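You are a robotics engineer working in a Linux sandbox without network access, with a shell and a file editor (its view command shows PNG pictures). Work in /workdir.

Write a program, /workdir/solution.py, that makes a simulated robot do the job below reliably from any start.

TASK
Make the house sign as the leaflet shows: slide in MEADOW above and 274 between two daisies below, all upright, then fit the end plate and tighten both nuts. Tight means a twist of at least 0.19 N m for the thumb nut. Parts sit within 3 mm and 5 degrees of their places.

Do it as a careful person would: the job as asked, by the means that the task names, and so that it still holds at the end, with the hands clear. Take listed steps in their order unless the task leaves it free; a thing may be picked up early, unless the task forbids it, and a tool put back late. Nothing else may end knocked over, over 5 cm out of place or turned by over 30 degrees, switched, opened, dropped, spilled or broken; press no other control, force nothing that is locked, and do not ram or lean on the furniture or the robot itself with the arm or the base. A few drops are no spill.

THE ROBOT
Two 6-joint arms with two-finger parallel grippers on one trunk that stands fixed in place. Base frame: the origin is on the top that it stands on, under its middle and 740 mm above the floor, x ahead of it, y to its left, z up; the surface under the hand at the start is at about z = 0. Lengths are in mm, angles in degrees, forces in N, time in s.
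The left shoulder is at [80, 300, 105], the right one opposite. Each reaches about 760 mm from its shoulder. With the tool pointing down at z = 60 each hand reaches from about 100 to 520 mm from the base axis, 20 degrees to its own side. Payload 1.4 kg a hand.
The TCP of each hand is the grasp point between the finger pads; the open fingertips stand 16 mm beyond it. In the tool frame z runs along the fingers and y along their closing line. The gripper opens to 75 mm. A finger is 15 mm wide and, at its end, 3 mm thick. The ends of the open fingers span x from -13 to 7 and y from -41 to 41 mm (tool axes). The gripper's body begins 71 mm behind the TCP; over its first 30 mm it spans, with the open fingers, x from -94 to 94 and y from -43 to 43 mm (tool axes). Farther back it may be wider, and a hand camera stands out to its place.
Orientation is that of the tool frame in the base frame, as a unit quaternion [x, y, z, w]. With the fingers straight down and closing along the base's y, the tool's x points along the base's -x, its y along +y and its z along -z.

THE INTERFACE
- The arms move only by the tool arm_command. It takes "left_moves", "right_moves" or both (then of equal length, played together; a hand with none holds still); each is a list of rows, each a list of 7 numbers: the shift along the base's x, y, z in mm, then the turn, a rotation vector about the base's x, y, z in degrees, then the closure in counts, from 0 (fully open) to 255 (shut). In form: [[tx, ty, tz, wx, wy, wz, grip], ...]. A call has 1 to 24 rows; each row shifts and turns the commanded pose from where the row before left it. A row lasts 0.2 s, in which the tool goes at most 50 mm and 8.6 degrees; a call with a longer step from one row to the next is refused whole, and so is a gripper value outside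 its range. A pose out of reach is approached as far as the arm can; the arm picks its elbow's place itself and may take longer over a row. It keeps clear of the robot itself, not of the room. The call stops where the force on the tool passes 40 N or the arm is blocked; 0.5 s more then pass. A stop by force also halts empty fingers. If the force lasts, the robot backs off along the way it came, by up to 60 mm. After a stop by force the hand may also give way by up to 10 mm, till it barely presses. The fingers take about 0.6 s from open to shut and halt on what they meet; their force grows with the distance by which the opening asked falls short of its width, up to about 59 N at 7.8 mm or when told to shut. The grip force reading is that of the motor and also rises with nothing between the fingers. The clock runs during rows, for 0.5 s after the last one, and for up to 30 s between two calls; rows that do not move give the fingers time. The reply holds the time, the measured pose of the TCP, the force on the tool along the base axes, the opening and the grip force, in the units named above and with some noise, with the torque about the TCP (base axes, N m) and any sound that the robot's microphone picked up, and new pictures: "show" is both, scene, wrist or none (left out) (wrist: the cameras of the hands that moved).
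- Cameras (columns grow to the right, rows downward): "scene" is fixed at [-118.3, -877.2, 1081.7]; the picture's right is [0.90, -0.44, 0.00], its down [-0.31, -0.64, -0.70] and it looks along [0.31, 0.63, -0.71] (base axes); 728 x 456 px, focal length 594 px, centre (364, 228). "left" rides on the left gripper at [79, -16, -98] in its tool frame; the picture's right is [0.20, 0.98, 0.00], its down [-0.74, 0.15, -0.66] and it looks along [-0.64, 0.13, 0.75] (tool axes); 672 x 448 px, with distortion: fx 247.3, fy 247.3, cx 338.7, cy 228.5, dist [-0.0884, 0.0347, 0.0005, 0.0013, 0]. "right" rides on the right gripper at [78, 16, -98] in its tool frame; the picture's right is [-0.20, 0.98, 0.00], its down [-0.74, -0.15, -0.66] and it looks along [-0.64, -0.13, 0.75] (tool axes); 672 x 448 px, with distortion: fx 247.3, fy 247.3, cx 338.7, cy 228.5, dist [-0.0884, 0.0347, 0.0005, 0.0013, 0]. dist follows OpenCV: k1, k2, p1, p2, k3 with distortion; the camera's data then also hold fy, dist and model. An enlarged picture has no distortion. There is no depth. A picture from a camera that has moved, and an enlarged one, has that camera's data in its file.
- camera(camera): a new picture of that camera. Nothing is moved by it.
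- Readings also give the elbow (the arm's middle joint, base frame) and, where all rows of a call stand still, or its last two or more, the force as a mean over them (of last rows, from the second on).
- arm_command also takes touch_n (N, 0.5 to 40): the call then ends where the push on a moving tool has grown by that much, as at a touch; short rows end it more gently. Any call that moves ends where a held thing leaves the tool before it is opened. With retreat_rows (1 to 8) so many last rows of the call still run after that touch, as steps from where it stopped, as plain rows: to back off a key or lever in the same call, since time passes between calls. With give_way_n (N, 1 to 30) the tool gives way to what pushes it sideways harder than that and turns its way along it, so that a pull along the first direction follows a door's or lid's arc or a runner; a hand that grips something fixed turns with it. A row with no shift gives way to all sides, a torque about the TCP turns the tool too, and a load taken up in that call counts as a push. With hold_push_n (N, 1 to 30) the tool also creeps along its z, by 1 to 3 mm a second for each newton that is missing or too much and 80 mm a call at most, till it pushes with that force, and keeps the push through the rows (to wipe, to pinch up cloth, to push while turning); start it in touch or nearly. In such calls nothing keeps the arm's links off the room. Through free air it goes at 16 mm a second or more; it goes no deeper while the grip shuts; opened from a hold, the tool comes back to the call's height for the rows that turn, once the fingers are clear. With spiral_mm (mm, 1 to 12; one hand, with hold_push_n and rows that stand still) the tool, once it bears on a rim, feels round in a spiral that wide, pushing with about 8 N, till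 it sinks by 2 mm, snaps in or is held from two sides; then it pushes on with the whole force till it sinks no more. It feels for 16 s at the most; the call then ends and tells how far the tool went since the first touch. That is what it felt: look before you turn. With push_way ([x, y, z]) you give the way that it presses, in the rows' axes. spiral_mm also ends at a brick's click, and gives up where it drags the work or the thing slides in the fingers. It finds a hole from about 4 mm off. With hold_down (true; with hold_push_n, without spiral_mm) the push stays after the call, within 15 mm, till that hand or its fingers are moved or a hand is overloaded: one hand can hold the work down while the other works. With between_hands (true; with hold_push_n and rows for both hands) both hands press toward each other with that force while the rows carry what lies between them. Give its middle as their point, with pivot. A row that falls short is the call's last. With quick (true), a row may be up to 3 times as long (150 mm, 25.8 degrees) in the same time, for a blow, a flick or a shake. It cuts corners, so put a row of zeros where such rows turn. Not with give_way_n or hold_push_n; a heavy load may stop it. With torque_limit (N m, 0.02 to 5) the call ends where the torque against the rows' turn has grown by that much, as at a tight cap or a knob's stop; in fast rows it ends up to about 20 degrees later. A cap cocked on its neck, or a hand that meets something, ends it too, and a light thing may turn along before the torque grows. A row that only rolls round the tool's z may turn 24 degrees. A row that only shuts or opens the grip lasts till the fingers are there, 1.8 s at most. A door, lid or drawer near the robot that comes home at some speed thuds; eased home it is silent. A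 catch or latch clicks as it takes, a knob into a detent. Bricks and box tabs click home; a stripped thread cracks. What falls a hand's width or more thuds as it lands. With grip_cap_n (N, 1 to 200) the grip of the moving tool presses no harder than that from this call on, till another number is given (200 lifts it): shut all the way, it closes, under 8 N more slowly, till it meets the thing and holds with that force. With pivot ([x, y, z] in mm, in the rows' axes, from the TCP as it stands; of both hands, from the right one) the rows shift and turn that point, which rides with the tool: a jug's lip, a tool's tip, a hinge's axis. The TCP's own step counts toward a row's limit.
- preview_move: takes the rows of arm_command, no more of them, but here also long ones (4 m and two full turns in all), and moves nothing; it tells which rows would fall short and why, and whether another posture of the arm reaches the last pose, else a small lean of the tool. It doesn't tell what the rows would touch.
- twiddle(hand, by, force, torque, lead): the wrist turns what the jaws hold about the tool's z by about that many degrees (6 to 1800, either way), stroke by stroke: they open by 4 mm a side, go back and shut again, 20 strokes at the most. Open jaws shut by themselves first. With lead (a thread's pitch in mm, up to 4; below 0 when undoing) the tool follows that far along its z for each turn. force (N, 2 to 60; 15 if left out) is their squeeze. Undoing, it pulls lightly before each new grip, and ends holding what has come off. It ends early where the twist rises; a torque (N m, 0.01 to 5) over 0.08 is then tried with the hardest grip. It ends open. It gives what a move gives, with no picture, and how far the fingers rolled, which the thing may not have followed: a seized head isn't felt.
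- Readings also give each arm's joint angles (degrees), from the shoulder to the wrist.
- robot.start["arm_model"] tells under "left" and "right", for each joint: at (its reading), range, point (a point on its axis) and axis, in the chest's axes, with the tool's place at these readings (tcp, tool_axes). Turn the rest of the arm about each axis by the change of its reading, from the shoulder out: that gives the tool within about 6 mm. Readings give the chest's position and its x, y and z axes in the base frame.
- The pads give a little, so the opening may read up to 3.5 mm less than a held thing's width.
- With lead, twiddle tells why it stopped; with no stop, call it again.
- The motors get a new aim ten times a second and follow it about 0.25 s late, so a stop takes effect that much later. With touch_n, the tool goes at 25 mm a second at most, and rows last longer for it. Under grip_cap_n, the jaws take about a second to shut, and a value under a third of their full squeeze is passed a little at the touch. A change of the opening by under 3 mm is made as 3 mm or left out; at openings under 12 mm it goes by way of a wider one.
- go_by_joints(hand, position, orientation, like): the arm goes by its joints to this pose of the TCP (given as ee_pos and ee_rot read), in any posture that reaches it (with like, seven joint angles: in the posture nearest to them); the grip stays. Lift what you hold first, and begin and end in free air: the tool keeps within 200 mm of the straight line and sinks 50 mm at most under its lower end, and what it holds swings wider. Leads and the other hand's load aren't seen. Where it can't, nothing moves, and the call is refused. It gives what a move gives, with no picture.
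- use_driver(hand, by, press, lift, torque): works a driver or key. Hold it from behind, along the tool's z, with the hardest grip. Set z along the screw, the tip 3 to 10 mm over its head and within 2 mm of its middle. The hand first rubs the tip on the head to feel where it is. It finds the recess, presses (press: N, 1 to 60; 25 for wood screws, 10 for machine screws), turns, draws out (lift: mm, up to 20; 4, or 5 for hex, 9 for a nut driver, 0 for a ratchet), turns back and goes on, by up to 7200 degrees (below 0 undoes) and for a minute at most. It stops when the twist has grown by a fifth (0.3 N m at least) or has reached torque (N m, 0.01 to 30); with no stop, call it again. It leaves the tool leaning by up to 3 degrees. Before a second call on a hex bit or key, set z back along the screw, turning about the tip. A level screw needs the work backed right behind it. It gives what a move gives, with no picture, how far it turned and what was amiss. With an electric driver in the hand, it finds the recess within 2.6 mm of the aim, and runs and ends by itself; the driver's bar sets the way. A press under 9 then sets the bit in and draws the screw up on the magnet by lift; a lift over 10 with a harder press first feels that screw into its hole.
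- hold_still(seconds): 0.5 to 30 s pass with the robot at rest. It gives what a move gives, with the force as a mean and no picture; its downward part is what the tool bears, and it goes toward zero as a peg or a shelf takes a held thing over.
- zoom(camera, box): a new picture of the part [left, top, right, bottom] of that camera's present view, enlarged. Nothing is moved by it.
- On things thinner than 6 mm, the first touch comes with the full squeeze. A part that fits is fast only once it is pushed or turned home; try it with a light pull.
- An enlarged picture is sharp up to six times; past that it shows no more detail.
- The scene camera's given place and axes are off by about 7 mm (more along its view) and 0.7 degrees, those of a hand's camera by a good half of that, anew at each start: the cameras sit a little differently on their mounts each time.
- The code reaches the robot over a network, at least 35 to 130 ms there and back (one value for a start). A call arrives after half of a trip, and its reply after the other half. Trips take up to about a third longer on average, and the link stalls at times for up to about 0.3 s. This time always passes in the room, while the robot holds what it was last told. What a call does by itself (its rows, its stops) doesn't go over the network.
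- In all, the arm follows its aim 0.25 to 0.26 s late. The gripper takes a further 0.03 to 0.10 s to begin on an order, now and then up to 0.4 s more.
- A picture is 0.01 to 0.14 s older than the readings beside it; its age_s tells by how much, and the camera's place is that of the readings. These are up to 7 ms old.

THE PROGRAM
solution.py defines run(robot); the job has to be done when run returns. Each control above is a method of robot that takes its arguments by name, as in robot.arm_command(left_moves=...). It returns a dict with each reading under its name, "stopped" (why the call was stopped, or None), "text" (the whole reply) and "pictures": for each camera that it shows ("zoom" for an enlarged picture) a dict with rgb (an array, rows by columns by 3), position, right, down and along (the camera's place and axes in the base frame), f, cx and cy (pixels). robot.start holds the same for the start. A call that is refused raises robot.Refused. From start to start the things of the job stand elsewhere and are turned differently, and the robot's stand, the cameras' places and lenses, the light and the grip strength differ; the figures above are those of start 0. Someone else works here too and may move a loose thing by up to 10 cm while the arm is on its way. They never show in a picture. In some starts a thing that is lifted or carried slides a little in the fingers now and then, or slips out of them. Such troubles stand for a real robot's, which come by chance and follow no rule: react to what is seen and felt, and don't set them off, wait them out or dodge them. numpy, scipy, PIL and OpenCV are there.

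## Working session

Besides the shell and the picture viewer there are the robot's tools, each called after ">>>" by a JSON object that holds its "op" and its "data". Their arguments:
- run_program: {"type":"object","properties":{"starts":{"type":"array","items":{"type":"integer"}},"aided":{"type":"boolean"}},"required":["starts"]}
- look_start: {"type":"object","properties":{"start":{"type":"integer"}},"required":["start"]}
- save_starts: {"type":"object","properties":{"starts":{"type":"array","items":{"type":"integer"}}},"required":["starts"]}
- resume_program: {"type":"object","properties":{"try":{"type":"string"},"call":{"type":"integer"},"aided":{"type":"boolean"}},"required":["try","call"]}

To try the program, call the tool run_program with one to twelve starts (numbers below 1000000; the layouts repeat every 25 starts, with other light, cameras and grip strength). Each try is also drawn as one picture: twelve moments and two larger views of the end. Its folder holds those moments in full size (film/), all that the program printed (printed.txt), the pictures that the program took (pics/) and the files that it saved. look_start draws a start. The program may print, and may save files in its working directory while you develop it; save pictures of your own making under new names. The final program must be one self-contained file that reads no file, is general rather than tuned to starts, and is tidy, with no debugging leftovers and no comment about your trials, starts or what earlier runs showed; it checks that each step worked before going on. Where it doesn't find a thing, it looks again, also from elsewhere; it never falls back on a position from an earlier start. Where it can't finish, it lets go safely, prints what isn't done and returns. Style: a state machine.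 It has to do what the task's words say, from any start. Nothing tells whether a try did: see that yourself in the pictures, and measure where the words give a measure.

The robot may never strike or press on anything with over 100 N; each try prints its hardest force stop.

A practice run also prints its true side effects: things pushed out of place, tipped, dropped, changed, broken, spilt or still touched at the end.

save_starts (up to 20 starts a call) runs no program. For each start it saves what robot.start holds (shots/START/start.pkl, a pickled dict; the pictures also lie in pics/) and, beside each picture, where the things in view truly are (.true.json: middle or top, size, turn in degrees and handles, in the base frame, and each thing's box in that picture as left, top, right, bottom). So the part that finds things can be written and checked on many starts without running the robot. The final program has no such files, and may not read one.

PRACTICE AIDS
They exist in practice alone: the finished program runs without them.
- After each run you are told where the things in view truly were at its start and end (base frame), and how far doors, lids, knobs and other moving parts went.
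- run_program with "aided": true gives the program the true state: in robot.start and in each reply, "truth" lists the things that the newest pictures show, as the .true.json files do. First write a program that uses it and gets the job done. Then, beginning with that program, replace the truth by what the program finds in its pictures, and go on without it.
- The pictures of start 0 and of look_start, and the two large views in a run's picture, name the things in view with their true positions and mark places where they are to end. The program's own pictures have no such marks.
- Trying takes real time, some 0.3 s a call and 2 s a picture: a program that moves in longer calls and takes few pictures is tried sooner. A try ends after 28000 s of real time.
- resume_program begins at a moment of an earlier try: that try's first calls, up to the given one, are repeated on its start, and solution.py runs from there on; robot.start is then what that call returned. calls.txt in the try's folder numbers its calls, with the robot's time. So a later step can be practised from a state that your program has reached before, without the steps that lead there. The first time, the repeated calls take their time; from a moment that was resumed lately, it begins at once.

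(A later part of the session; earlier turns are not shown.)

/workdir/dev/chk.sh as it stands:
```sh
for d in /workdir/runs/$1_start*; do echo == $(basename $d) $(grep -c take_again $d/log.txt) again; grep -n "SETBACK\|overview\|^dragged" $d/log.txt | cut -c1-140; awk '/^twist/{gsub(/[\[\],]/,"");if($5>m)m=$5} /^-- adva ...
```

```bash
cd /workdir && cat src/i_job.py
```

```text
# ---------------------------------------------------------------- the job

INWARD_VIEWS = ((-12, 0), (-25, -90), (-50, 0), (-70, 90))
OUTWARD_VIEWS = ((25, 90), (55, 0), (70, -90))
SCENE_BOXES = ([0, 0, 400, 250], [328, 0, 728, 250], [0, 206, 400, 456], [328, 206, 728, 456])
PUSH_TO, SWAY = 87.0, np.array([1.5, 3, 3, 1.5, 0, -2, -4, -4, -4, -2.5, -1, -1])
FREE, STIFF, TIGHT = range(3)
STIFF_TWIST, TIGHT_TWIST, FULL_TWIST = 0.25, 0.27, 0.35
PATIENCE = 12


class Job(Worker):
    """The state machine. Each state is a method that returns the next state; a Setback leads to `recover`."""

    def __init__(self, robot):
        super().__init__(robot)
        self.visits, self.trouble = collections.Counter(), None
        self.mark = self.target = self.pull = None
        self.empty_places, self.dragged_from, self.pushed, self.turned, self.feel = [], {}, False, 0, FREE

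    def run(self, state):
        while state:
            self.visits[state.__name__] += 1
            if self.visits[state.__name__] > PATIENCE and state != self.choose:
                state = self.give_up
            try:
                note("--", state.__name__, self.steps and self.step.label)
                state = state()
            except (Setback, self.robot.Refused) as trouble:
                note("SETBACK", trouble)
                self.trouble, state = trouble, self.recover

    # -- finding

    def survey(self):
        """Calibrate the cameras and the arms, and find all the parts and the room around them."""
        world, parks = self.world, self.planner.parks
        for arm in world.arms:
            self.go(arm, parks.setdefault(arm, lookout(arm, arm.side * arm.q[0])))
        wide, close = [world.look()], [world.look(box=part) for part in SCENE_BOXES]
        for arm in world.arms:
            whole, parts = self.scan(arm, INWARD_VIEWS)
            world.find_mount(arm, whole, parts)
            wide, close = wide + whole, close + parts
        world.take_in_tiles(close)
        world.draw_map(wide + close, ("frame",))
        for arm in world.arms:
            azimuths = [azimuth for azimuth in range(-10, 51, 10) if self.clear_air(arm, lookout(arm, azimuth))]
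            parks[arm] = lookout(arm, max(azimuths)) if azimuths else parks[arm]
            whole, parts = self.scan(arm, OUTWARD_VIEWS)
            world.take_in_tiles(parts)
            wide, close = wide + whole, close + parts
        world.draw_map(wide + close, ("frame", "plate", "nut"))
        note("marks", *[f"{m.label}:{len(m.sightings)}" for m in world.marks], [float(parks[a][0]) for a in world.arms])
        return self.choose

    def choose(self):
        """Decide how the present step goes on."""
        if not self.steps:
            return self.finish
        if not self.world.all(self.world.frame_label):
            return self.overview
        if self.stage == HELD:
            return self.carry
        if self.stage == LAID:
            return {"plate": self.check_plate, "nut": self.check_nut}.get(self.step.label, self.check_tile)
        plans = [(*self.planner.choose_grip(self.step, mark), mark) for mark in self.world.all(self.step.label)]
        if not plans:
            return self.search
        self.grip, effort, self.mark = min(plans, key=lambda plan: plan[1])
        note("grip", self.grip.arm.name, self.grip.width, self.grip.lean, effort, self.mark.pose[:3, 3])
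        may_drag = not isinstance(self.mark, Perch) and self.visits["drag"] < 3 or not np.isfinite(effort)
        self.grip, self.pull = may_drag and self.planner.choose_drag(self.mark) or (self.grip, None)
        if self.pull is None and not np.isfinite(effort):
            self.world.miss(self.mark)
            raise Setback(f"{self.step} is out of reach")
        return self.approach

    def search(self):
        """Look for the frame or the step's thing: first where it was last, then all over the table."""
        world = self.world
        label = self.step.label if world.all(world.frame_label) else world.frame_label
        if label in self.dragged_from:
            world.marks.append(Mark(label, self.dragged_from.pop(label)))
            return self.choose
        near = world.last_seen.get(label, np.mean([mark.pose for mark in world.marks] or [shift(300)], 0))
        for arm, tool, place in self.planner.vantages(near[:2, 3]):
            self.travel(arm, tool, OPEN)
            for fit in world.look_around(arm, label, place):
                if self.take_in(fit):
                    self.empty_places += [fit.pose] * (fit.label != label)
                    return {"standing nut": self.topple, "upturned nut": self.tip_up}.get(fit.label, self.choose)
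        self.trouble = f"the {label} is not found" if label == world.frame_label else f"{self.step} is not found"
        return self.give_up

    def overview(self):
        """Look for the frame from high up, as at the start."""
        world = self.world
        for arm, park in self.planner.parks.items():
            self.go(arm, park)
        views = [world.look(box=part) for part in SCENE_BOXES]
        for arm, bearings in itertools.product(world.arms, (INWARD_VIEWS, OUTWARD_VIEWS)):
            views += itertools.chain(*self.scan(arm, bearings))
        world.take_in_others(views, [world.frame_label])
        note("overview", *[mark.pose[:3, 3] for mark in world.all(world.frame_label)])
        return self.choose if world.all(world.frame_label) else self.search

    def take_in(self, fit):
        """Note where a thing has been found; False if it is a part of the sign, or has twice been a mistake."""
        if fit.label == self.world.frame_label:
            self.world.record(fit, 20)
            return True
        local, upright = inv(self.world.frame.pose) @ fit.pose, fit.label == self.step.label
        if upright and self.step.on_track(local):
            self.stage, self.rest = LAID, local
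            return True
        fixed = inside(self.world.frame, fit.pose, 0) and (local[0, 3] < -CHANNEL_END or local[2, 3] < FLOOR - 5)
        if (fixed or any(step.label == self.step.label and step.on_track(local) for step in self.done)
                or sum(apart(fit.pose, T) < 12 for T in self.empty_places) > 1):
            return False
        self.target = fit.pose
        if upright:
            self.world.record_close(fit)
        return True

    # -- fetching

    def approach(self):
        """Hover over the thing and see that it is still there."""
        mark, spread = self.mark, ASKEW if isinstance(self.mark, Perch) else NEAR
        above = hover(mark.pose) if self.pull is None else shift(*lead_in(self.pull)) @ mark.pose
        self.travel(self.arm, above @ self.grip.hold, self.grip.gap)
        view = self.close_up(mark.pose, 30)
        fits = [fit_known(view, mark.label, mark.pose, spread)]
        if not fits[0] or fits[0].share < 0.9:
            fits += find(view, mark.label, mark.pose[:2, 3], SHAPES[mark.label].half.max() + 45, spread, mark.pose[2, 3])
        note("measure", view, fits)
        fit = min((fit for fit in fits if fit and fit.label == mark.label),
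                  key=lambda fit: apart(fit.pose, mark.pose) - 20 * fit.share, default=None)
        if not fit or not mark.matches(fit.pose, 20) or self.under_lips(fit.pose).min() > 12:
            self.world.miss(mark)
            if fit and self.take_in(fit):
                return self.choose
            self.empty_places.append(mark.pose)
            raise Blocked(f"{self.step} is not seen where it was")
        self.target = fit.pose if spread is ASKEW else levelled(fit.pose)
        self.target = self.target @ turn(2, yaw_of(mark.pose) - yaw_of(mark.facing(fit.pose)))
        note("at", untwist(inv(mark.pose) @ self.target))
        mark.add(fit)
        self.world.calibrate(1)
        return self.grasp if self.pull is None else self.drag

    def drag(self):
        """Press a fingertip on the thing and draw it toward the arm; the farther out, the more the arm gives."""
        arm, tool = self.arm, self.target @ self.grip.hold
        pressed = shift(z=-np.clip(apart(tool, shift(*arm.base)) / 40, 10, 15)) @ tool
        arm.settle(shift(*lead_in(self.pull) / 5) @ tool, within=2)
        path = arm.solve(shift(*np.linspace(0, self.pull, int(length(self.pull) / 10) + 2).T) @ pressed)
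        arm.follow(np.vstack([arm.straight(tool, pace=5), path[:1], path[:1]]), free=False)
        touched = arm.tool()
        note("pressed", self.pull, *arm.miss(tool), arm.reply[arm.name + "_wrist_force"], 180 - tilt_of(tool))
        arm.follow(path[~np.isnan(path[:, 0])], free=False)
        note("dragged", *arm.miss(shift(*self.pull) @ tool), arm.reply[arm.name + "_wrist_force"])
        self.planner.shunned.append(self.aim)
        self.world.retire(self.mark)
        self.dragged_from[self.mark.label] = self.target
        self.world.marks.append(Mark(self.mark.label, shift(*arm.miss(touched)[0]) @ self.target))
        self.rise(arm)
        return self.choose

    def tip_up(self):
        """Take a nut that lies upside down with the hand leaning one way, and stand it on its rim leaning the other way."""
        place, lower_rim = levelled(self.target), shift(z=-2.5)
        self.grip, tipped = self.planner.tipping(lower_rim @ place)
        self.lose(place)
        self.travel(self.arm, hover(place) @ self.grip.hold, self.grip.gap)
        view = self.close_up(place, 30)
        fit = fit_nut(view, inv(view.camera) @ place, NEAR, SHAPES["upturned nut"])
        note("upturned", view, [fit], untwist(inv(place) @ fit.pose), self.arm.name, tipped[:3, 3])
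        if fit.share < 0.75:
            raise Blocked(f"{self.step} is not seen where it was")
        self.take_hold(lower_rim @ shift(*(fit.pose - place)[:3, 3]) @ place @ self.grip.hold)
        self.rise(self.arm)
        self.travel(self.arm, shift(z=TRAVEL) @ tipped)
        self.lower(tipped, pace=4)
        self.release(LOOSE)
        self.lose(tipped)
        return self.search

    def topple(self):
        """Push over a nut that stands on its rim, so that it falls on its boss."""
        arm, before, after = self.planner.toppling(self.target)
        self.lose(self.target @ shift(18))
        self.travel(arm, shift(z=TRAVEL - NUT_HEIGHT) @ before, 0)
        arm.settle(shift(z=12) @ before, within=1.5)
        arm.settle(before, within=1.5, tries=2)
        arm.follow(arm.straight(after, pace=3), free=False)
        self.rise(arm)
        return self.search

    def grasp(self):
        """Take the thing up, drawing it from under the lips first if it has got there."""
        self.take_hold(self.target @ self.grip.hold)
        self.world.retire(self.mark)
        self.dragged_from.pop(self.mark.label, None)
        arm, back = self.arm, self.under_lips(self.target).max() + 4
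        if back > 0:
            arm.follow(arm.straight(shift(*back * self.world.frame.pose[:3, 0]) @ arm.tool(), pace=3), free=False)
        self.rise(arm)
        return self.carry

    def carry(self):
        """Take the held thing over the frame, or over a place for a new grip."""
        self.grip.fits_frame &= self.grip.tries < 3
        in_frame, self.target = self.planner.choose_place(self.step, self.grip)
        note("to", in_frame, self.target[:3, 3], yaw_of(self.target))
        self.travel(self.arm, hover(self.world.frame.pose @ self.target if in_frame else self.target) @ self.grip.hold)
        if not self.grip.holds():
            raise Setback(f"{self.step} has slipped")
        if not in_frame:
            return self.put_down
        return {"plate": self.lay_plate, "nut": self.set_nut}.get(self.step.label, self.lay_tile)

    def put_down(self):
        """Put the thing on the table, to take it up with a better grip."""
        grip, measured = self.grip, self.measure_hold()
        if self.lower(shift(z=max(-1, -grip.tips())) @ self.target @ grip.hold, pace=6) > 5.5 and measured:
            self.world.room.bare &= ~footprint(self.target, 40)
            raise Setback("the place on the table is taken")
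        self.world.marks.append(Mark(grip.label, self.arm.tool() @ inv(grip.hold)))
        self.release(LOOSE)
        return self.choose

    def take_again(self):
        """The thing lies badly in the frame and has to be taken up once more."""
        self.world.marks.append(Perch(self.step.label, self.seen @ self.rest))
        self.stage = LOOSE
        return self.choose

    # -- tiles

    def lay_tile(self):
        """Lay the tile in front of its channel, and work it from side to side so that it drops between the low rails."""
        arm = self.arm
        self.line_up()
        place = self.seen @ self.target
        arm.settle(shift(z=7) @ place @ self.grip.hold)
        if self.lower(shift(z=-1.5) @ place @ self.grip.hold, pace=3) > 7.5:
            raise Setback("something lies in front of the channel")
        aside = np.sign((inv(self.seen) @ arm.tool() @ arm.mount)[1, 3] - self.target[1, 3]) * SWAY
        path = arm.solve(place @ shift(0, aside, -2) @ self.grip.hold)
        arm.follow(np.vstack([arm.q, path[~np.isnan(path[:, 0])]]), free=False)
        note("swayed", arm.miss(place @ self.grip.hold)[0] @ place[:3, :3], arm.reply[arm.name + "_wrist_force"])
        self.rest, self.pushed = self.target, False
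        self.release(LAID)
        return self.check_tile

    def check_tile(self):
        """See whether the tile is far enough in its channel, or else lies so that it can be slid in."""
        step, half = self.step, WIDTHS[self.step.label] / 2
        ends = shift((PUSH_TO, self.rest[0, 3] + half + 7), step.laid[1, 3], FLOOR)
        self.inspect(IN_CHANNEL if self.rest[0, 3] - half < CHANNEL_END - 8 else ASKEW, *ends)
        x, y = self.rest[:2, 3]
        if x + half < CHANNEL_END + (0.6 if step.last else -6):
            return self.advance
        on_rail = abs((y - step.laid[1, 3]) / 3.5 + untwist(self.rest)[3] / 12) > 0.75
        askew = on_rail or tilt_of(self.rest) > 8 or abs(yaw_of(self.rest)) > 6
        if x - half > CHANNEL_END - 7 and (askew or self.pushed):
            return self.take_again
        return self.slide_tile

    def slide_tile(self):
        """Push the tile, and those before it, along the channel with the shut fingertips."""
        arm, y, half = self.arm, self.step.laid[1, 3], WIDTHS[self.step.label] / 2

        def behind(rear, lift=0):
            return self.seen @ shift(rear, y, FLOOR + lift) @ self.grip.hold
        rear = self.rest[0, 3] + half
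        arm.follow(arm.straight(behind(rear + 7, 30)))
        arm.settle(behind(rear + 7, 10), within=1.5)
        if self.lower(behind(rear + 7), pace=5) > 4:
            raise Blocked("the fingers do not get behind the tile")
        end, sink, self.pushed = PUSH_TO - min(3 * (self.visits["slide_tile"] - 1), 6), 0, True
        for stop in np.linspace(rear, end, int((rear - end) / 16) + 2):
            arm.follow(arm.straight(behind(stop, -sink), pace=6), free=False)
            lag, _, height = arm.miss(behind(stop))[0] @ self.seen[:3, :3]
            note("push", stop, self.seen[:3, :3].T @ arm.miss(behind(stop))[0], arm.reply[arm.name + "_wrist_force"], sink)
            reached, sink = stop + lag, np.clip(sink + height - 0.5, 0, 4)
            self.rest = shift(min(rear, reached + 4) - half, y, FLOOR)
            if lag > 12:
                break
        arm.follow(arm.straight(behind(reached + 8, 1), pace=6), free=False)
        self.rise(arm)
        return self.check_tile

    # -- the end plate

    def lay_plate(self):
        """Lower the end plate over both studs, drawn back against them so that it passes the ends of the lips."""
        self.line_up()
        self.thread_on(shift(z=STUD_TOP - RAIL_TOP) @ self.seen @ self.target)
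        for off_lips in (2, 4.5):
            tool = self.seen @ shift(off_lips) @ self.target @ self.grip.hold
            self.arm.follow(self.arm.straight(shift(z=LIP_TOP + 4 - RAIL_TOP) @ tool, pace=3), free=False)
            height = self.lower(shift(z=-2) @ tool, pace=3)
            if height < 5:
                break
        if height > 8.5:
            raise Setback("the end plate does not go down on the studs")
        self.rest = self.target
        self.release(LAID, by=14)
        return self.check_plate

    def check_plate(self):
        """See whether the plate lies flat on the rails."""
        self.inspect(ON_STUDS)
        offset = self.rest[:3, 3] - self.step.laid[:3, 3]
        if tilt_of(self.rest) > 2.5 or length(offset[:2]) > 2.8 or offset[2] > 3:
            return self.take_again
        self.world.close_frame()
        return self.advance

    # -- nuts

    def set_nut(self):
        """Slide the nut onto the tip of its stud."""
        view = self.line_up().without([apply(self.arm.tool() @ inv(self.grip.hold), SHAPES["nut"].hull(1.2))])
        foot = self.seen @ shift(z=-STUD_TOP) @ self.target
        stud = fit_stud(view, inv(view.camera) @ foot)
        note("stud", view, [stud], stud and (inv(self.seen) @ stud.pose)[:3, 3])
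        if not stud and self.visits["set_nut"] < 3:
            raise Blocked("the stud is not seen")
        self.thread_on((stud.pose if stud else foot) @ shift(z=STUD_TOP))
        self.rest, self.turned, self.feel = shift(z=-6) @ self.target, 0, FREE
        self.release(LAID, by=12)
        return self.check_nut

    def check_nut(self):
        """See that the nut sits on its stud, and once it feels tight, that it is down on the plate."""
        self.inspect(ON_STUD)
        offset = self.rest[:3, 3] - self.step.final[:3, 3]
        if length(offset[:2]) > 7:
            return self.take_again
        if self.feel == TIGHT and (offset[2] < 3.5 or self.turned > 1800):
            return self.advance
        return self.turn_nut if self.feel == FREE else self.tighten_nut

    def around_nut(self):
        """Bring the open fingers around the nut; the arc of tool poses for turning it, and the index of this one."""
        arm = self.arm
        arc = self.planner.arc(arm, self.seen @ shift(*self.rest[:2, 3]))
        note("arc", len(arc) * ARC_STEP, arm.name, len(arc) and 180 - tilt_of(arc[0]))
        if len(arc) < 6:
            raise Blocked("there is no room to turn the nut")
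        late, beyond = np.arange(len(arc)) - max(len(arc) - 9, 0), np.isnan(arm.solve(shift(z=28) @ arc)[:, 0])
        at = (np.abs(wrap(yaw_of(arc) - yaw_of(arm.tool()))) + 100 * late.clip(0) + 2000 * beyond).argmin()
        self.travel(arm, shift(z=28) @ arc[at], NUT_GAP)
        arm.settle(shift(z=20) @ arc[at], within=1.5)
        if self.lower(arc[at], pace=6) > 4:
            raise Blocked("the fingers do not get around the nut")
        return arc, at

    def leave_nut(self, feel):
        self.feel, self.rest = feel, self.step.final
        self.arm.set_gap(NUT_GAP)
        self.rise(self.arm)
        return self.check_nut

    def turn_nut(self):
        """Run the nut down stroke by stroke, until the twist stops the hand."""
        arm, (arc, at), turned = self.arm, self.around_nut(), self.turned
        pressed, back = arm.solve(shift(z=-min(2 + turned // 2500, 5)) @ arc), arm.solve(arc)
        with contextlib.suppress(Resisted):
            while self.turned < turned + 2800:
                self.aim = arm, arc[0]
                arm.set_gap(NUT_GAP)
                arm.follow(back[:at + 1:2][::-1], free=False, quick=True)
                self.pinch()
                self.aim, at = (arm, arc[-1]), len(arc) - 1
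                arm.follow(pressed[::-2][::-1][1:], free=False, quick=True, torque_limit=STIFF_TWIST)
                self.turned += at * ARC_STEP
                note("stroke", self.turned, arm.miss(arc[at])[0], arm.reply[arm.name + "_moment"], arm.reply[arm.name + "_wrist_force"], arm.gap)
        self.turned += np.abs(back - arm.q).max(1).argmin() * ARC_STEP
        if turned + 200 < self.turned < 2800:
            self.visits.clear()
        return self.leave_nut(STIFF)

    def tighten_nut(self):
        """Turn on in small steps and read the twist; the fingers bite hardest once on every facet of the rim."""
        arm, (arc, at), hardest = self.arm, self.around_nut(), 0
        axis = shift(*(self.seen @ self.rest)[:3, 3])
        self.pinch()
        for angle in np.arange(3, min(46, (len(arc) - 1 - at) * ARC_STEP + 1), 3):
            arm.follow(arm.solve(axis @ turn(2, [-angle]) @ inv(axis) @ arc[at]), free=False)
            hardest = max(hardest, arm.reply[arm.name + "_moment"][2])
            note("twist", angle, arm.reply[arm.name + "_moment"], wrap(yaw_of(arm.tool()) - yaw_of(arc[at])) + angle, arm.gap)
            if hardest >= FULL_TWIST:
                break
        return self.leave_nut(TIGHT if hardest >= TIGHT_TWIST else FREE)

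    # -- going on, and ending

    def advance(self):
        """The step is done."""
        self.done.append(self.steps.pop(0))
        self.stage, self.empty_places, self.turned, self.feel = LOOSE, [], 0, FREE
        self.visits.clear()
        return self.choose

    def recover(self):
        """See whether the hand still has its thing, shun a pose that did not work, and back off upward."""
        if self.stage == HELD:
            self.arm.set_gap(0)
            if not self.grip.holds():
                self.lose(self.arm.tool())
                self.aim = None
        if isinstance(self.trouble, Blocked) and self.aim:
            self.planner.shunned.append(self.aim)
        self.aim = None
        for arm in self.world.arms:
            if not len(self.load(arm)) and 5 < arm.gap < OPEN - 2:
                arm.set_gap(min(arm.gap + 10, OPEN))
            self.rise(arm)
        return self.choose if self.world.room else self.survey

    def give_up(self):
        """Put what is held back where it was taken from, and tell what is not done."""
        attempt = contextlib.suppress(Setback, self.robot.Refused)
        if self.stage == HELD:
            with attempt:
                self.rise(self.arm)
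                self.travel(self.arm, hover(self.mark.pose) @ self.grip.hold)
            with attempt:
                tool = self.arm.tool()
                self.lower(shift(z=-apply(tool, self.load(self.arm))[:, 2].min()) @ tool, pace=6)
            with attempt:
                self.release(LOOSE)
        print(f"Stopped, since {self.trouble or 'a step keeps failing'}. Not in place:", ", ".join(map(str, self.steps)))
        return self.finish

    def finish(self):
        """Take both hands clear."""
        for arm, park in self.planner.parks.items():
            with contextlib.suppress(Setback, self.robot.Refused):
                if arm.gap > 5:
                    arm.set_gap(min(arm.gap + 10, OPEN))
                self.rise(arm)
                self.go(arm, park)
        if not self.steps:
            print("The sign is assembled and both nuts are tight.")


def run(robot):
    job = Job(robot)
    job.run(job.survey)
```

>>> {"op": "run_program", "data": {"starts": [126,128,131,132,134]}}

```text
start 126: the program ran to its end; ended at 1100 s after 693 calls; force stops 0; side effects: none; picture: runs/044_start126/film.png
truly, at the start (base frame, mm): slate sign frame middle [285.0, 283.0, 19.0], turned -88.0 degrees; letter m tile middle [242.0, -103.0, 4.0], turned 83.0 degrees; letter e tile middle [156.0, 544.0, 4.0], turned 36.0 degrees; letter a tile middle [431.0, 530.0, 4.0], turned 101.0 degrees; letter d tile middle [363.0, 3.0, 4.0], turned -175.0 degrees; letter o tile middle [73.0, 641.0, 4.0], turned 49.0 degrees; letter w tile middle [134.0, 228.0, 4.0], turned 17.0 degrees; daisy tile middle [518.0, 566.0, 4.0], turned 26.0 degrees; number two tile middle [249.0, 45.0, 4.0], turned -59.0 degrees; number seven tile middle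 [328.0, 551.0, 4.0], turned 10.0 degrees; number four tile middle [40.0, 131.0, 4.0], turned 0.0 degrees; daisy tile middle [405.0, -126.0, 4.0], turned -5.0 degrees; end plate middle [430.0, 292.0, 10.0], turned -180.0 degrees; thumb nut middle [329.0, 489.0, 7.0], turned -76.0 degrees; thumb nut middle [451.0, 157.0, 7.0], turned -124.0 degrees; cloud picture tile middle [412.0, -267.0, 5.0], turned -177.0 degrees
truly, at the end (base frame, mm): slate sign frame middle [286.0, 283.0, 19.0], turned -88.0 degrees; letter m tile middle [315.0, 373.0, 18.0], turned -88.0 degrees; letter e tile middle [316.0, 338.0, 18.0], turned -88.0 degrees; letter a tile middle [318.0, 303.0, 18.0], turned -88.0 degrees; letter d tile middle [319.0, 268.0, 18.0], turned -88.0 degrees; letter o tile middle [320.0, 234.0, 18.0], turned -88.0 degrees; letter w tile middle [322.0, 199.0, 18.0], turned -88.0 degrees; daisy tile middle [256.0, 200.0, 18.0], turned -88.0 degrees; number two tile middle [251.0, 325.0, 18.0], turned -88.0 degrees; number seven tile middle [252.0, 283.0, 18.0], turned -88.0 degrees; number four tile middle [254.0, 242.0, 18.0], turned -88.0 degrees; daisy tile middle [249.0, 367.0, 18.0], turned -88.0 degrees; end plate middle [291.0, 152.0, 28.0], turned 92.0 degrees; thumb nut middle [357.0, 155.0, 32.0], turned 115.0 degrees; thumb nut middle [223.0, 150.0, 32.0], turned -4.0 degrees; pennant picture tile middle [224.0, -455.0, 5.0], turned -94.0 degrees
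The sign is assembled and both nuts are tight.

start 128: the program ran to its end; ended at 1875 s after 1201 calls; force stops 0; side effects: none; picture: runs/044_start128/film.png
truly, at the start (base frame, mm): slate sign frame middle [332.0, 151.0, 19.0], turned 86.0 degrees; letter m tile middle [97.0, 41.0, 4.0], turned -150.0 degrees; letter e tile middle [396.0, 458.0, 4.0], turned -18.0 degrees; letter a tile middle [494.0, 379.0, 4.0], turned -94.0 degrees; letter d tile middle [471.0, -13.0, 4.0], turned -131.0 degrees; letter o tile middle [96.0, 514.0, 4.0], turned -57.0 degrees; letter w tile middle [183.0, -121.0, 4.0], turned -6.0 degrees; daisy tile middle [486.0, 509.0, 4.0], turned 49.0 degrees; number two tile middle [381.0, -231.0, 4.0], turned -172.0 degrees; number seven tile middle [208.0, 435.0, 4.0], turned 47.0 degrees; number four tile middle [568.0, -60.0, 4.0], turned -175.0 degrees; daisy tile middle [453.0, -130.0, 4.0], turned -132.0 degrees; end plate middle [492.0, 207.0, 10.0], turned -1.0 degrees; thumb nut middle [467.0, 314.0, 7.0], turned -88.0 degrees; thumb nut middle [517.0, 61.0, 7.0], turned -92.0 degrees; sun picture tile middle [368.0, -367.0, 5.0], turned 2.0 degrees
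truly, at the end (base frame, mm): slate sign frame middle [332.0, 151.0, 19.0], turned 86.0 degrees; letter m tile middle [294.0, 65.0, 18.0], turned 86.0 degrees; daisy tile middle [360.0, 65.0, 18.0], turned 86.0 degrees; number two tile middle [363.0, 106.0, 18.0], turned 86.0 degrees; end plate middle [341.0, 283.0, 28.0], turned 86.0 degrees; thumb nut middle [274.0, 286.0, 32.0], turned 155.0 degrees; thumb nut middle [252.0, 25.0, 34.0], turned -23.0 degrees; pennant picture tile middle [274.0, -555.0, 5.0], turned -94.0 degrees; goldfish picture tile middle [274.0, -461.0, 5.0], turned 177.0 degrees; number five tile middle [369.0, 530.0, 4.0], turned -94.0 degrees; lighthouse picture tile middle [368.0, -555.0, 5.0], turned -4.0 degrees; starfish picture tile middle [368.0, -461.0, 5.0], turned -93.0 degrees; sail picture tile middle [274.0, -367.0, 5.0], turned -85.0 degrees; sun picture tile middle [368.0, -367.0, 5.0], turned 2.0 degrees; gull picture tile middle [462.0, -461.0, 5.0], turned 93.0 degrees; cloud picture tile middle [462.0, -367.0, 5.0], turned -177.0 degrees
Stopped, since a thumb nut is not seen in the frame. Not in place: a thumb nut

start 131: the program ran to its end; ended at 1158 s after 742 calls; force stops 0; side effects: none; picture: runs/044_start131/film.png
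truly, at the start (base frame, mm): slate sign frame middle [232.0, 33.0, 19.0], turned -176.0 degrees; letter m tile middle [323.0, -414.0, 4.0], turned 32.0 degrees; letter e tile middle [183.0, 177.0, 4.0], turned -40.0 degrees; letter a tile middle [540.0, 369.0, 4.0], turned -80.0 degrees; letter d tile middle [477.0, -420.0, 4.0], turned -33.0 degrees; letter o tile middle [215.0, 280.0, 4.0], turned -126.0 degrees; letter w tile middle [154.0, -138.0, 4.0], turned -86.0 degrees; daisy tile middle [540.0, 286.0, 4.0], turned 126.0 degrees; number two tile middle [354.0, -157.0, 4.0], turned -91.0 degrees; number seven tile middle [434.0, 251.0, 4.0], turned 65.0 degrees; number four tile middle [450.0, -225.0, 4.0], turned -47.0 degrees; daisy tile middle [277.0, -237.0, 4.0], turned 69.0 degrees; end plate middle [460.0, -1.0, 10.0], turned -13.0 degrees; thumb nut middle [440.0, 145.0, 7.0], turned -57.0 degrees; thumb nut middle [457.0, -131.0, 7.0], turned 150.0 degrees; number five tile middle [369.0, 330.0, 4.0], turned -94.0 degrees
truly, at the end (base frame, mm): slate sign frame middle [232.0, 33.0, 19.0], turned -176.0 degrees; letter m tile middle [322.0, 7.0, 18.0], turned -176.0 degrees; letter e tile middle [288.0, 4.0, 18.0], turned -176.0 degrees; letter a tile middle [253.0, 1.0, 18.0], turned -176.0 degrees; letter d tile middle [218.0, -1.0, 18.0], turned -176.0 degrees; letter o tile middle [183.0, -3.0, 18.0], turned -176.0 degrees; letter w tile middle [149.0, -6.0, 18.0], turned -176.0 degrees; daisy tile middle [147.0, 61.0, 18.0], turned -176.0 degrees; number two tile middle [272.0, 69.0, 18.0], turned -176.0 degrees; number seven tile middle [231.0, 66.0, 18.0], turned -176.0 degrees; number four tile middle [189.0, 63.0, 18.0], turned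 -176.0 degrees; daisy tile middle [314.0, 72.0, 18.0], turned -176.0 degrees; end plate middle [100.0, 23.0, 28.0], turned -176.0 degrees; thumb nut middle [96.0, 90.0, 32.0], turned -132.0 degrees; thumb nut middle [106.0, -43.0, 32.0], turned 117.0 degrees; sail picture tile middle [274.0, -567.0, 5.0], turned -85.0 degrees
The sign is assembled and both nuts are tight.

start 132: the program ran to its end; ended at 1352 s after 888 calls; force stops 0; side effects: none; picture: runs/044_start132/film.png
truly, at the start (base frame, mm): slate sign frame middle [241.0, 78.0, 19.0], turned 158.0 degrees; letter m tile middle [322.0, -251.0, 4.0], turned 99.0 degrees; letter e tile middle [182.0, 312.0, 4.0], turned 68.0 degrees; letter a tile middle [441.0, 405.0, 4.0], turned 79.0 degrees; letter o tile middle [591.0, 316.0, 4.0], turned -18.0 degrees; letter w tile middle [325.0, -412.0, 4.0], turned -4.0 degrees; daisy tile middle [400.0, 261.0, 4.0], turned 8.0 degrees; number two tile middle [346.0, -161.0, 4.0], turned -159.0 degrees; number seven tile middle [487.0, 205.0, 4.0], turned -75.0 degrees; number four tile middle [616.0, -259.0, 4.0], turned 44.0 degrees; daisy tile middle [440.0, -302.0, 4.0], turned -63.0 degrees; end plate middle [471.0, -8.0, 10.0], turned -5.0 degrees; thumb nut middle [472.0, 109.0, 7.0], turned -36.0 degrees; thumb nut middle [472.0, -173.0, 7.0], turned -116.0 degrees; number five tile middle [369.0, 330.0, 4.0], turned -94.0 degrees; sun picture tile middle [368.0, -567.0, 5.0], turned 2.0 degrees
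truly, at the end (base frame, mm): slate sign frame middle [240.0, 77.0, 19.0], turned 158.0 degrees; letter m tile middle [310.0, 14.0, 18.0], turned 158.0 degrees; letter e tile middle [277.0, 27.0, 18.0], turned 158.0 degrees; letter a tile middle [245.0, 40.0, 18.0], turned 158.0 degrees; letter d tile middle [213.0, 53.0, 18.0], turned 158.0 degrees; letter o tile middle [181.0, 66.0, 18.0], turned 158.0 degrees; letter w tile middle [148.0, 79.0, 18.0], turned 158.0 degrees; daisy tile middle [331.0, 77.0, 18.0], turned 158.0 degrees; number two tile middle [293.0, 92.0, 18.0], turned 158.0 degrees; number seven tile middle [254.0, 108.0, 18.0], turned 158.0 degrees; number four tile middle [215.0, 124.0, 18.0], turned 158.0 degrees; daisy tile middle [176.0, 139.0, 18.0], turned 158.0 degrees; end plate middle [118.0, 126.0, 28.0], turned 158.0 degrees; thumb nut middle [144.0, 188.0, 32.0], turned -47.0 degrees; thumb nut middle [94.0, 64.0, 32.0], turned -58.0 degrees; sail picture tile middle [274.0, -567.0, 5.0], turned -85.0 degrees
The sign is assembled and both nuts are tight.

start 134: the program ran to its end; ended at 1185 s after 750 calls; force stops 0; side effects: none; picture: runs/044_start134/film.png
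truly, at the start (base frame, mm): slate sign frame middle [332.0, 210.0, 19.0], turned -92.0 degrees; letter m tile middle [392.0, -94.0, 4.0], turned 135.0 degrees; letter e tile middle [166.0, 263.0, 4.0], turned 173.0 degrees; letter a tile middle [318.0, 439.0, 4.0], turned 103.0 degrees; letter d tile middle [80.0, 73.0, 4.0], turned -170.0 degrees; letter o tile middle [226.0, 456.0, 4.0], turned -20.0 degrees; letter w tile middle [180.0, 137.0, 4.0], turned 132.0 degrees; daisy tile middle [649.0, 521.0, 4.0], turned 27.0 degrees; number two tile middle [117.0, -25.0, 4.0], turned -132.0 degrees; number seven tile middle [468.0, 464.0, 4.0], turned -119.0 degrees; number four tile middle [490.0, -67.0, 4.0], turned 70.0 degrees; daisy tile middle [249.0, -197.0, 4.0], turned -9.0 degrees; end plate middle [482.0, 227.0, 10.0], turned -3.0 degrees; thumb nut middle [393.0, 423.0, 7.0], turned -126.0 degrees; thumb nut middle [403.0, -4.0, 7.0], turned -131.0 degrees; sun picture tile middle [368.0, -367.0, 5.0], turned 2.0 degrees
truly, at the end (base frame, mm): slate sign frame middle [333.0, 210.0, 19.0], turned -92.0 degrees; letter e tile middle [368.0, 262.0, 18.0], turned -92.0 degrees; letter a tile middle [367.0, 228.0, 18.0], turned -92.0 degrees; letter d tile middle [366.0, 193.0, 18.0], turned -92.0 degrees; letter o tile middle [364.0, 158.0, 18.0], turned -92.0 degrees; letter w tile middle [363.0, 123.0, 18.0], turned -92.0 degrees; daisy tile middle [297.0, 129.0, 18.0], turned -92.0 degrees; number four tile middle [299.0, 171.0, 18.0], turned -92.0 degrees; daisy tile middle [303.0, 296.0, 18.0], turned -92.0 degrees; end plate middle [329.0, 79.0, 28.0], turned 88.0 degrees; thumb nut middle [395.0, 77.0, 32.0], turned 75.0 degrees; thumb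 nut middle [261.0, 82.0, 32.0], turned 2.0 degrees; pennant picture tile middle [274.0, -555.0, 5.0], turned -94.0 degrees; goldfish picture tile middle [274.0, -461.0, 5.0], turned 177.0 degrees; number five tile middle [369.0, 530.0, 4.0], turned -94.0 degrees; lighthouse picture tile middle [368.0, -555.0, 5.0], turned -4.0 degrees
The sign is assembled and both nuts are tight.
```

```bash
cd /workdir && bash dev/chk.sh 044 | cut -c1-220 | head -90
```

```text
== 044_start126 0 again
174:dragged [ 1.2 20.8  3.9] 5.16 [0.4, 3.4, 2.8]
twist 0.4; twist 0.37; 
== 044_start128 0 again
155:SETBACK the D tile does not sit well in the hand
529:SETBACK the frame is not seen where it was
532:-- overview nut #702 1004s
533:overview [324.8 150.8   0. ]
554:SETBACK the stud is not seen
600:SETBACK a thumb nut is not seen in the frame
606:SETBACK a thumb nut is not seen in the frame
631:SETBACK a thumb nut is not seen in the frame
637:SETBACK a thumb nut is not seen in the frame
662:SETBACK a thumb nut is not seen in the frame
712:SETBACK a thumb nut is not seen in the frame
718:SETBACK a thumb nut is not seen in the frame
825:SETBACK a thumb nut is not seen in the frame
twist 0.48; 
== 044_start131 0 again
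487:SETBACK a thumb nut is not seen in the frame
twist 0.39; twist 0.36; 
== 044_start132 0 again
448:SETBACK a thumb nut does not go onto the studs
twist 0.52; twist 0.46; 
== 044_start134 0 again
58:dragged [-19.7  17.7   1.5] 7.11 [-1.2, 3.4, 6.5]
twist 0.42; twist 0.44; 
```

```bash
cd /workdir && grep -n -v -E "stroke|push " runs/044_start128/log.txt | tail -150 | cut -c1-230
```

```text
634:-- check_nut nut #905 1359s
635:frame v135 0.96/156 [ 0.2 -0.3  0.7 -0.   0.1  0.1]
636:inspect v136 None None right 0
637:SETBACK a thumb nut is not seen in the frame
638:-- recover nut #908 1363s
639:-- choose nut #910 1364s
640:-- search nut #910 1364s
641:around v137
642:around v138 0.91/87 nut [246.7  22.3  27.1]
643:-- choose nut #914 1370s
644:grip left 24.50 0 0.53 [246.7  22.3  27.1]
645:-- approach nut #914 1371s
646:measure v139 0.99/95
647:at [ 0.9  0.6  1.4  1.3 -2.2 -0.1]
648:-- grasp nut #916 1374s
649:lowered [0.2 0.1 0.1] 0.26 [0.7, 0.1, 0.2]
650:gap 23.00 24.50
651:-- carry nut #920 1377s
652:to True [131.  -67.4  38. ] -150.00
653:-- set_nut nut #921 1383s
654:hold v140 0.95/57 [-1.   1.1 -0.3 -1.1 -1.2  0. ]
655:frame v141 0.94/149 [-0.   1.   1.3 -0.  -0.4  0.4]
656:stud v142 None None
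657:over [ 0.2  0.3 -0.4] 0.12
658:lowered [-0.2  0.3 -0.8] 0.32 [-0.2, -0.7, -0.2]
659:-- check_nut nut #931 1394s
660:frame v143 0.99/172 [ 1.1 -0.2  0.8  0.  -0.4  0.1]
661:inspect v144 None None left 0
662:SETBACK a thumb nut is not seen in the frame
663:-- recover nut #935 1397s
664:-- choose nut #937 1398s
665:-- check_nut nut #937 1398s
666:frame v145 1.00/271 [ 0.9 -0.5  0.1  0.1 -0.3 -0.1]
667:inspect v146 0.86/83 [ 129.4  -66.8   28.9    1.1   -0.6 -150. ] left 0
668:-- turn_nut nut #940 1402s
669:arc 157.50 left 0.00
670:lowered [ 0.1 -1.3  0.8] 0.27 [1.5, -0.9, 0.9]
671:gap 22.20 24.50
673:gap 23.40 24.50
675:gap 23.40 24.50
677:gap 22.20 24.50
679:gap 23.40 24.50
681:gap 23.80 24.50
683:gap 22.20 24.50
685:gap 22.20 24.50
687:gap 23.40 24.50
689:gap 22.20 24.50
691:gap 22.20 24.50
693:gap 21.80 24.50
695:gap 22.20 24.50
697:gap 23.00 24.50
699:gap 23.80 24.50
701:gap 22.20 24.50
703:gap 23.40 24.50
705:gap 23.00 24.50
707:gap 22.20 24.50
709:-- check_nut nut #1021 1552s
710:frame v147 1.00/258 [-0.8  0.9  0.1  0.1 -0.3  0.3]
711:inspect v148 None None left 0
712:SETBACK a thumb nut is not seen in the frame
713:-- recover nut #1024 1557s
714:-- choose nut #1026 1558s
715:-- check_nut nut #1026 1558s
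716:frame v149 0.99/241 [ 0.5 -0.8  0.3 -0.1 -0.1 -0.1]
717:inspect v150 None None left 0
718:SETBACK a thumb nut is not seen in the frame
719:-- recover nut #1029 1561s
720:-- choose nut #1031 1562s
721:-- search nut #1031 1562s
722:around v151
723:around v152 0.99/96 nut [242.6  24.3  26.4]
724:-- choose nut #1034 1568s
725:grip right 24.50 0 0.79 [242.6  24.3  26.4]
726:-- approach nut #1034 1570s
727:measure v153 0.97/91
728:at [ 1.6 -1.1  1.6 -1.3 -1.  -0. ]
729:-- grasp nut #1036 1572s
730:lowered [ 0.4 -0.4  0. ] 0.48 [0.0, 0.0, 1.0]
731:gap 23.00 24.50
732:-- carry nut #1040 1576s
733:to True [131.  -67.4  38. ] 0.00
734:-- set_nut nut #1041 1581s
735:hold v154 0.97/58 [-1.4 -1.3 -0.7  0.5  0.1  0. ]
736:frame v155 0.96/236 [ 0.1  1.2  1.6 -0.1  0.1 -0.2]
737:stud v156 None None
738:over [-1.1 -1.3 -0.2] 0.36
739:lowered [ 0.3  0.1 -0.9] 0.21 [0.1, -0.4, 0.3]
740:-- check_nut nut #1051 1592s
741:frame v157 0.98/246 [-0.4  0.1  1.  -0.1 -0.  -0. ]
742:inspect v158 0.80/77 [129.9 -66.2  28.8  -0.7  -0.6  -0. ] right 0
743:-- turn_nut nut #1054 1595s
744:arc 112.50 right 0.00
745:lowered [ 0.6 -1.   0.3] 0.47 [0.4, 0.0, 0.1]
746:gap 23.00 24.50
748:gap 22.20 24.50
750:gap 23.40 24.50
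752:gap 23.80 24.50
754:gap 22.20 24.50
756:gap 24.20 24.50
758:gap 23.80 24.50
760:gap 22.20 24.50
762:gap 22.20 24.50
764:gap 22.60 24.50
766:gap 24.20 24.50
768:gap 22.20 24.50
770:gap 22.20 24.50
772:gap 24.20 24.50
774:gap 24.20 24.50
776:gap 22.20 24.50
778:gap 23.80 24.50
780:gap 23.40 24.50
782:gap 22.20 24.50
784:gap 23.40 24.50
786:gap 23.80 24.50
788:gap 22.20 24.50
790:gap 23.80 24.50
792:gap 23.80 24.50
794:gap 22.20 24.50
796:gap 23.00 24.50
798:gap 23.80 24.50
800:-- check_nut nut #1169 1780s
801:frame v159 0.99/174 [ 0.3 -0.6  0.7 -0.2 -0.1  0.2]
802:inspect v160 0.98/94 [131.  -66.5  28.3  -0.6   0.    0. ] right 0
803:-- tighten_nut nut #1172 1783s
804:arc 112.50 right 0.00
805:lowered [ 0.8 -0.   0.9] 0.32 [0.3, 0.0, 0.9]
806:gap 22.20 24.50
807:twist 3 [0.0, -0.01, 0.02] -0.17 22.20
808:twist 6 [0.03, 0.04, 0.03] 0.42 22.20
809:twist 9 [0.01, -0.02, 0.0] 0.19 22.20
810:twist 12 [0.04, -0.01, 0.03] 0.24 22.20
811:twist 15 [0.01, -0.01, 0.05] 0.16 22.20
812:twist 18 [-0.03, 0.01, 0.06] 0.01 22.20
813:twist 21 [0.02, -0.01, 0.02] 0.29 22.20
814:twist 24 [0.0, -0.04, 0.01] 0.39 22.20
815:twist 27 [0.01, -0.02, -0.02] 0.19 22.20
816:twist 30 [0.05, 0.03, 0.06] 0.18 22.20
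817:twist 33 [0.0, 0.05, 0.0] 0.39 22.20
818:twist 36 [0.0, -0.03, 0.05] 0.37 22.20
819:twist 39 [-0.05, 0.0, 0.01] 0.08 22.20
820:twist 42 [-0.03, -0.04, -0.02] 0.09 22.20
821:twist 45 [0.01, -0.02, 0.04] 0.04 22.20
822:-- check_nut nut #1193 1803s
823:frame v161 0.97/187 [ 1.1  0.6  0.1 -0.2 -0.1 -0.1]
824:inspect v162 None None right 0
825:SETBACK a thumb nut is not seen in the frame
826:-- recover nut #1196 1806s
827:-- choose nut #1198 1807s
828:-- give_up nut #1198 1807s
829:-- finish nut #1198 1807s
```

```bash
cd /workdir && sed -n 500,640p runs/044_start128/log.txt | grep -v -E "stroke|push " | cut -c1-200
```

```text
gap 22.20 24.50
gap 23.40 24.50
-- check_nut nut #675 974s
frame v106 0.99/287 [ 0.1 -0.1 -0.  -0.2  0.  -0.3]
inspect v107 1.00/96 [130.9  67.4  25.7   0.1  -0.1   0. ] left 0
-- tighten_nut nut #679 977s
arc 247.50 left 0.00
lowered [0.2 0.  0.2] 0.09 [1.0, 0.5, 0.4]
gap 22.20 24.50
twist 3 [-0.14, 0.14, 0.3] 1.91 22.20
twist 6 [0.09, -0.02, 0.48] 2.81 22.20
-- check_nut nut #687 985s
frame v108 1.00/282 [ 1.5 -0.2  0.6 -0.3 -0.1  0.1]
inspect v109 0.99/95 [130.9  67.2  26.    0.1  -0.    0. ] left 0
-- advance nut #690 987s
-- choose nut #690 987s
grip left 24.50 -15 5.23 [511.   59.4   0. ]
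-- approach nut #690 989s
measure v110 1.00/94
at [ 0.5 -1.3  0.7  0.   0.   0. ]
-- grasp nut #692 993s
lowered [-1.8  1.5 -3. ] 0.54 [-0.3, -0.7, 1.9]
gap 23.80 24.50
-- carry nut #697 997s
to True [131.  -67.4  38. ] -60.00
-- set_nut nut #698 1001s
hold v111 0.98/60 [ 0.3  0.5  2.2 -0.1 -0.4  0. ]
frame v112 None None
SETBACK the frame is not seen where it was
-- recover nut #700 1002s
-- choose nut #702 1004s
-- overview nut #702 1004s
overview [324.8 150.8   0. ]
-- choose nut #771 1112s
-- carry nut #771 1112s
to False [200. 100.   0.] 0.00
-- put_down nut #773 1134s
hold v113 0.98/60 [ 0.  -0.   0.1 -0.3 -0.   0. ]
lowered [-0.2 -0.6  0.8] 0.29 [-1.5, -0.8, 2.0]
-- choose nut #779 1138s
grip right 24.50 0 0.06 [199.8  99.5   0. ]
-- approach nut #779 1140s
measure v114 0.99/96
at [-1.   1.6  0.3  0.   0.   0. ]
-- grasp nut #784 1148s
lowered [ 0.1 -0.4  0.1] 0.23 [0.0, 0.7, 0.2]
gap 23.00 24.50
-- carry nut #790 1152s
to True [131.  -67.4  38. ] 60.00
-- set_nut nut #791 1155s
hold v115 1.00/58 [-0.3  0.6  0.1 -0.   0.3  0. ]
frame v116 0.93/229 [ 0.9  2.6  1.6  0.2  0.  -0.6]
stud v117 None None
SETBACK the stud is not seen
-- recover nut #793 1157s
-- choose nut #795 1158s
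-- carry nut #795 1158s
to True [131.  -67.4  38. ] 30.00
-- set_nut nut #796 1162s
hold v118 1.00/58 [-0. -0.  0.  0.  0.  0.]
frame v119 0.93/287 [ 1.2  2.   1.8  0.1 -0.1 -0.4]
stud v120 None None
over [ 0.1  0.1 -0.6] 0.08
lowered [-0.4  0.4  0.4] 0.25 [0.9, -0.4, 0.4]
-- check_nut nut #806 1172s
frame v121 0.99/274 [ 2.2 -0.4  0.6  0.1 -0.6 -0. ]
inspect v122 0.80/78 [131.6 -66.   28.9  -0.8   0.3  30. ] left 0
-- turn_nut nut #810 1178s
arc 240.00 left 0.00
lowered [-0.5  1.1  0.3] 0.15 [-0.1, 0.2, 1.3]
gap 23.40 24.50
gap 22.20 24.50
gap 22.20 24.50
gap 22.20 24.50
gap 23.00 24.50
gap 23.80 24.50
gap 22.20 24.50
gap 21.80 24.50
gap 22.20 24.50
gap 22.20 24.50
gap 22.20 24.50
gap 22.20 24.50
gap 22.60 24.50
-- check_nut nut #867 1314s
frame v123 1.00/328 [ 0.1  1.4  0.2  0.1 -0.4  0.3]
inspect v124 None None left 0
SETBACK a thumb nut is not seen in the frame
-- recover nut #871 1320s
-- choose nut #873 1321s
-- check_nut nut #873 1321s
frame v125 0.99/274 [ 0.2  0.7  0.8  0.1 -0.5  0.2]
inspect v126 None None left 0
SETBACK a thumb nut is not seen in the frame
-- recover nut #876 1324s
-- choose nut #878 1325s
-- search nut #878 1325s
around v127
around v128 1.00/97 nut [253.6  23.6  29. ]
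-- choose nut #882 1331s
grip right 24.50 0 0.37 [253.6  23.6  29. ]
-- approach nut #882 1333s
measure v129 0.96/79
at [ 0.9 -0.9  0.4 -0.4  1.1  0. ]
-- grasp nut #884 1336s
lowered [-1.8 -1.9 -1.3] 0.34 [0.2, 1.0, 1.0]
gap 23.00 24.50
-- carry nut #888 1340s
to True [131.  -67.4  38. ] 120.00
-- set_nut nut #889 1344s
hold v130 0.95/53 [ 1.   0.   1.1  1.1  1.6 -0. ]
frame v131 0.93/263 [-0.5 -0.8  1.9  0.1 -0.1  0. ]
stud v132 None None
over [-0.1 -1.8 -1.4] 0.36
lowered [-1.4 -0.8 -0.7] 0.17 [0.2, 0.2, -0.1]
-- check_nut nut #899 1355s
frame v133 1.00/248 [ 0.9  0.6  0.5 -0.1  0.  -0.2]
inspect v134 None None right 0
SETBACK a thumb nut is not seen in the frame
-- recover nut #903 1358s
-- choose nut #905 1359s
-- check_nut nut #905 1359s
frame v135 0.96/156 [ 0.2 -0.3  0.7 -0.   0.1  0.1]
inspect v136 None None right 0
SETBACK a thumb nut is not seen in the frame
-- recover nut #908 1363s
-- choose nut #910 1364s
-- search nut #910 1364s
```

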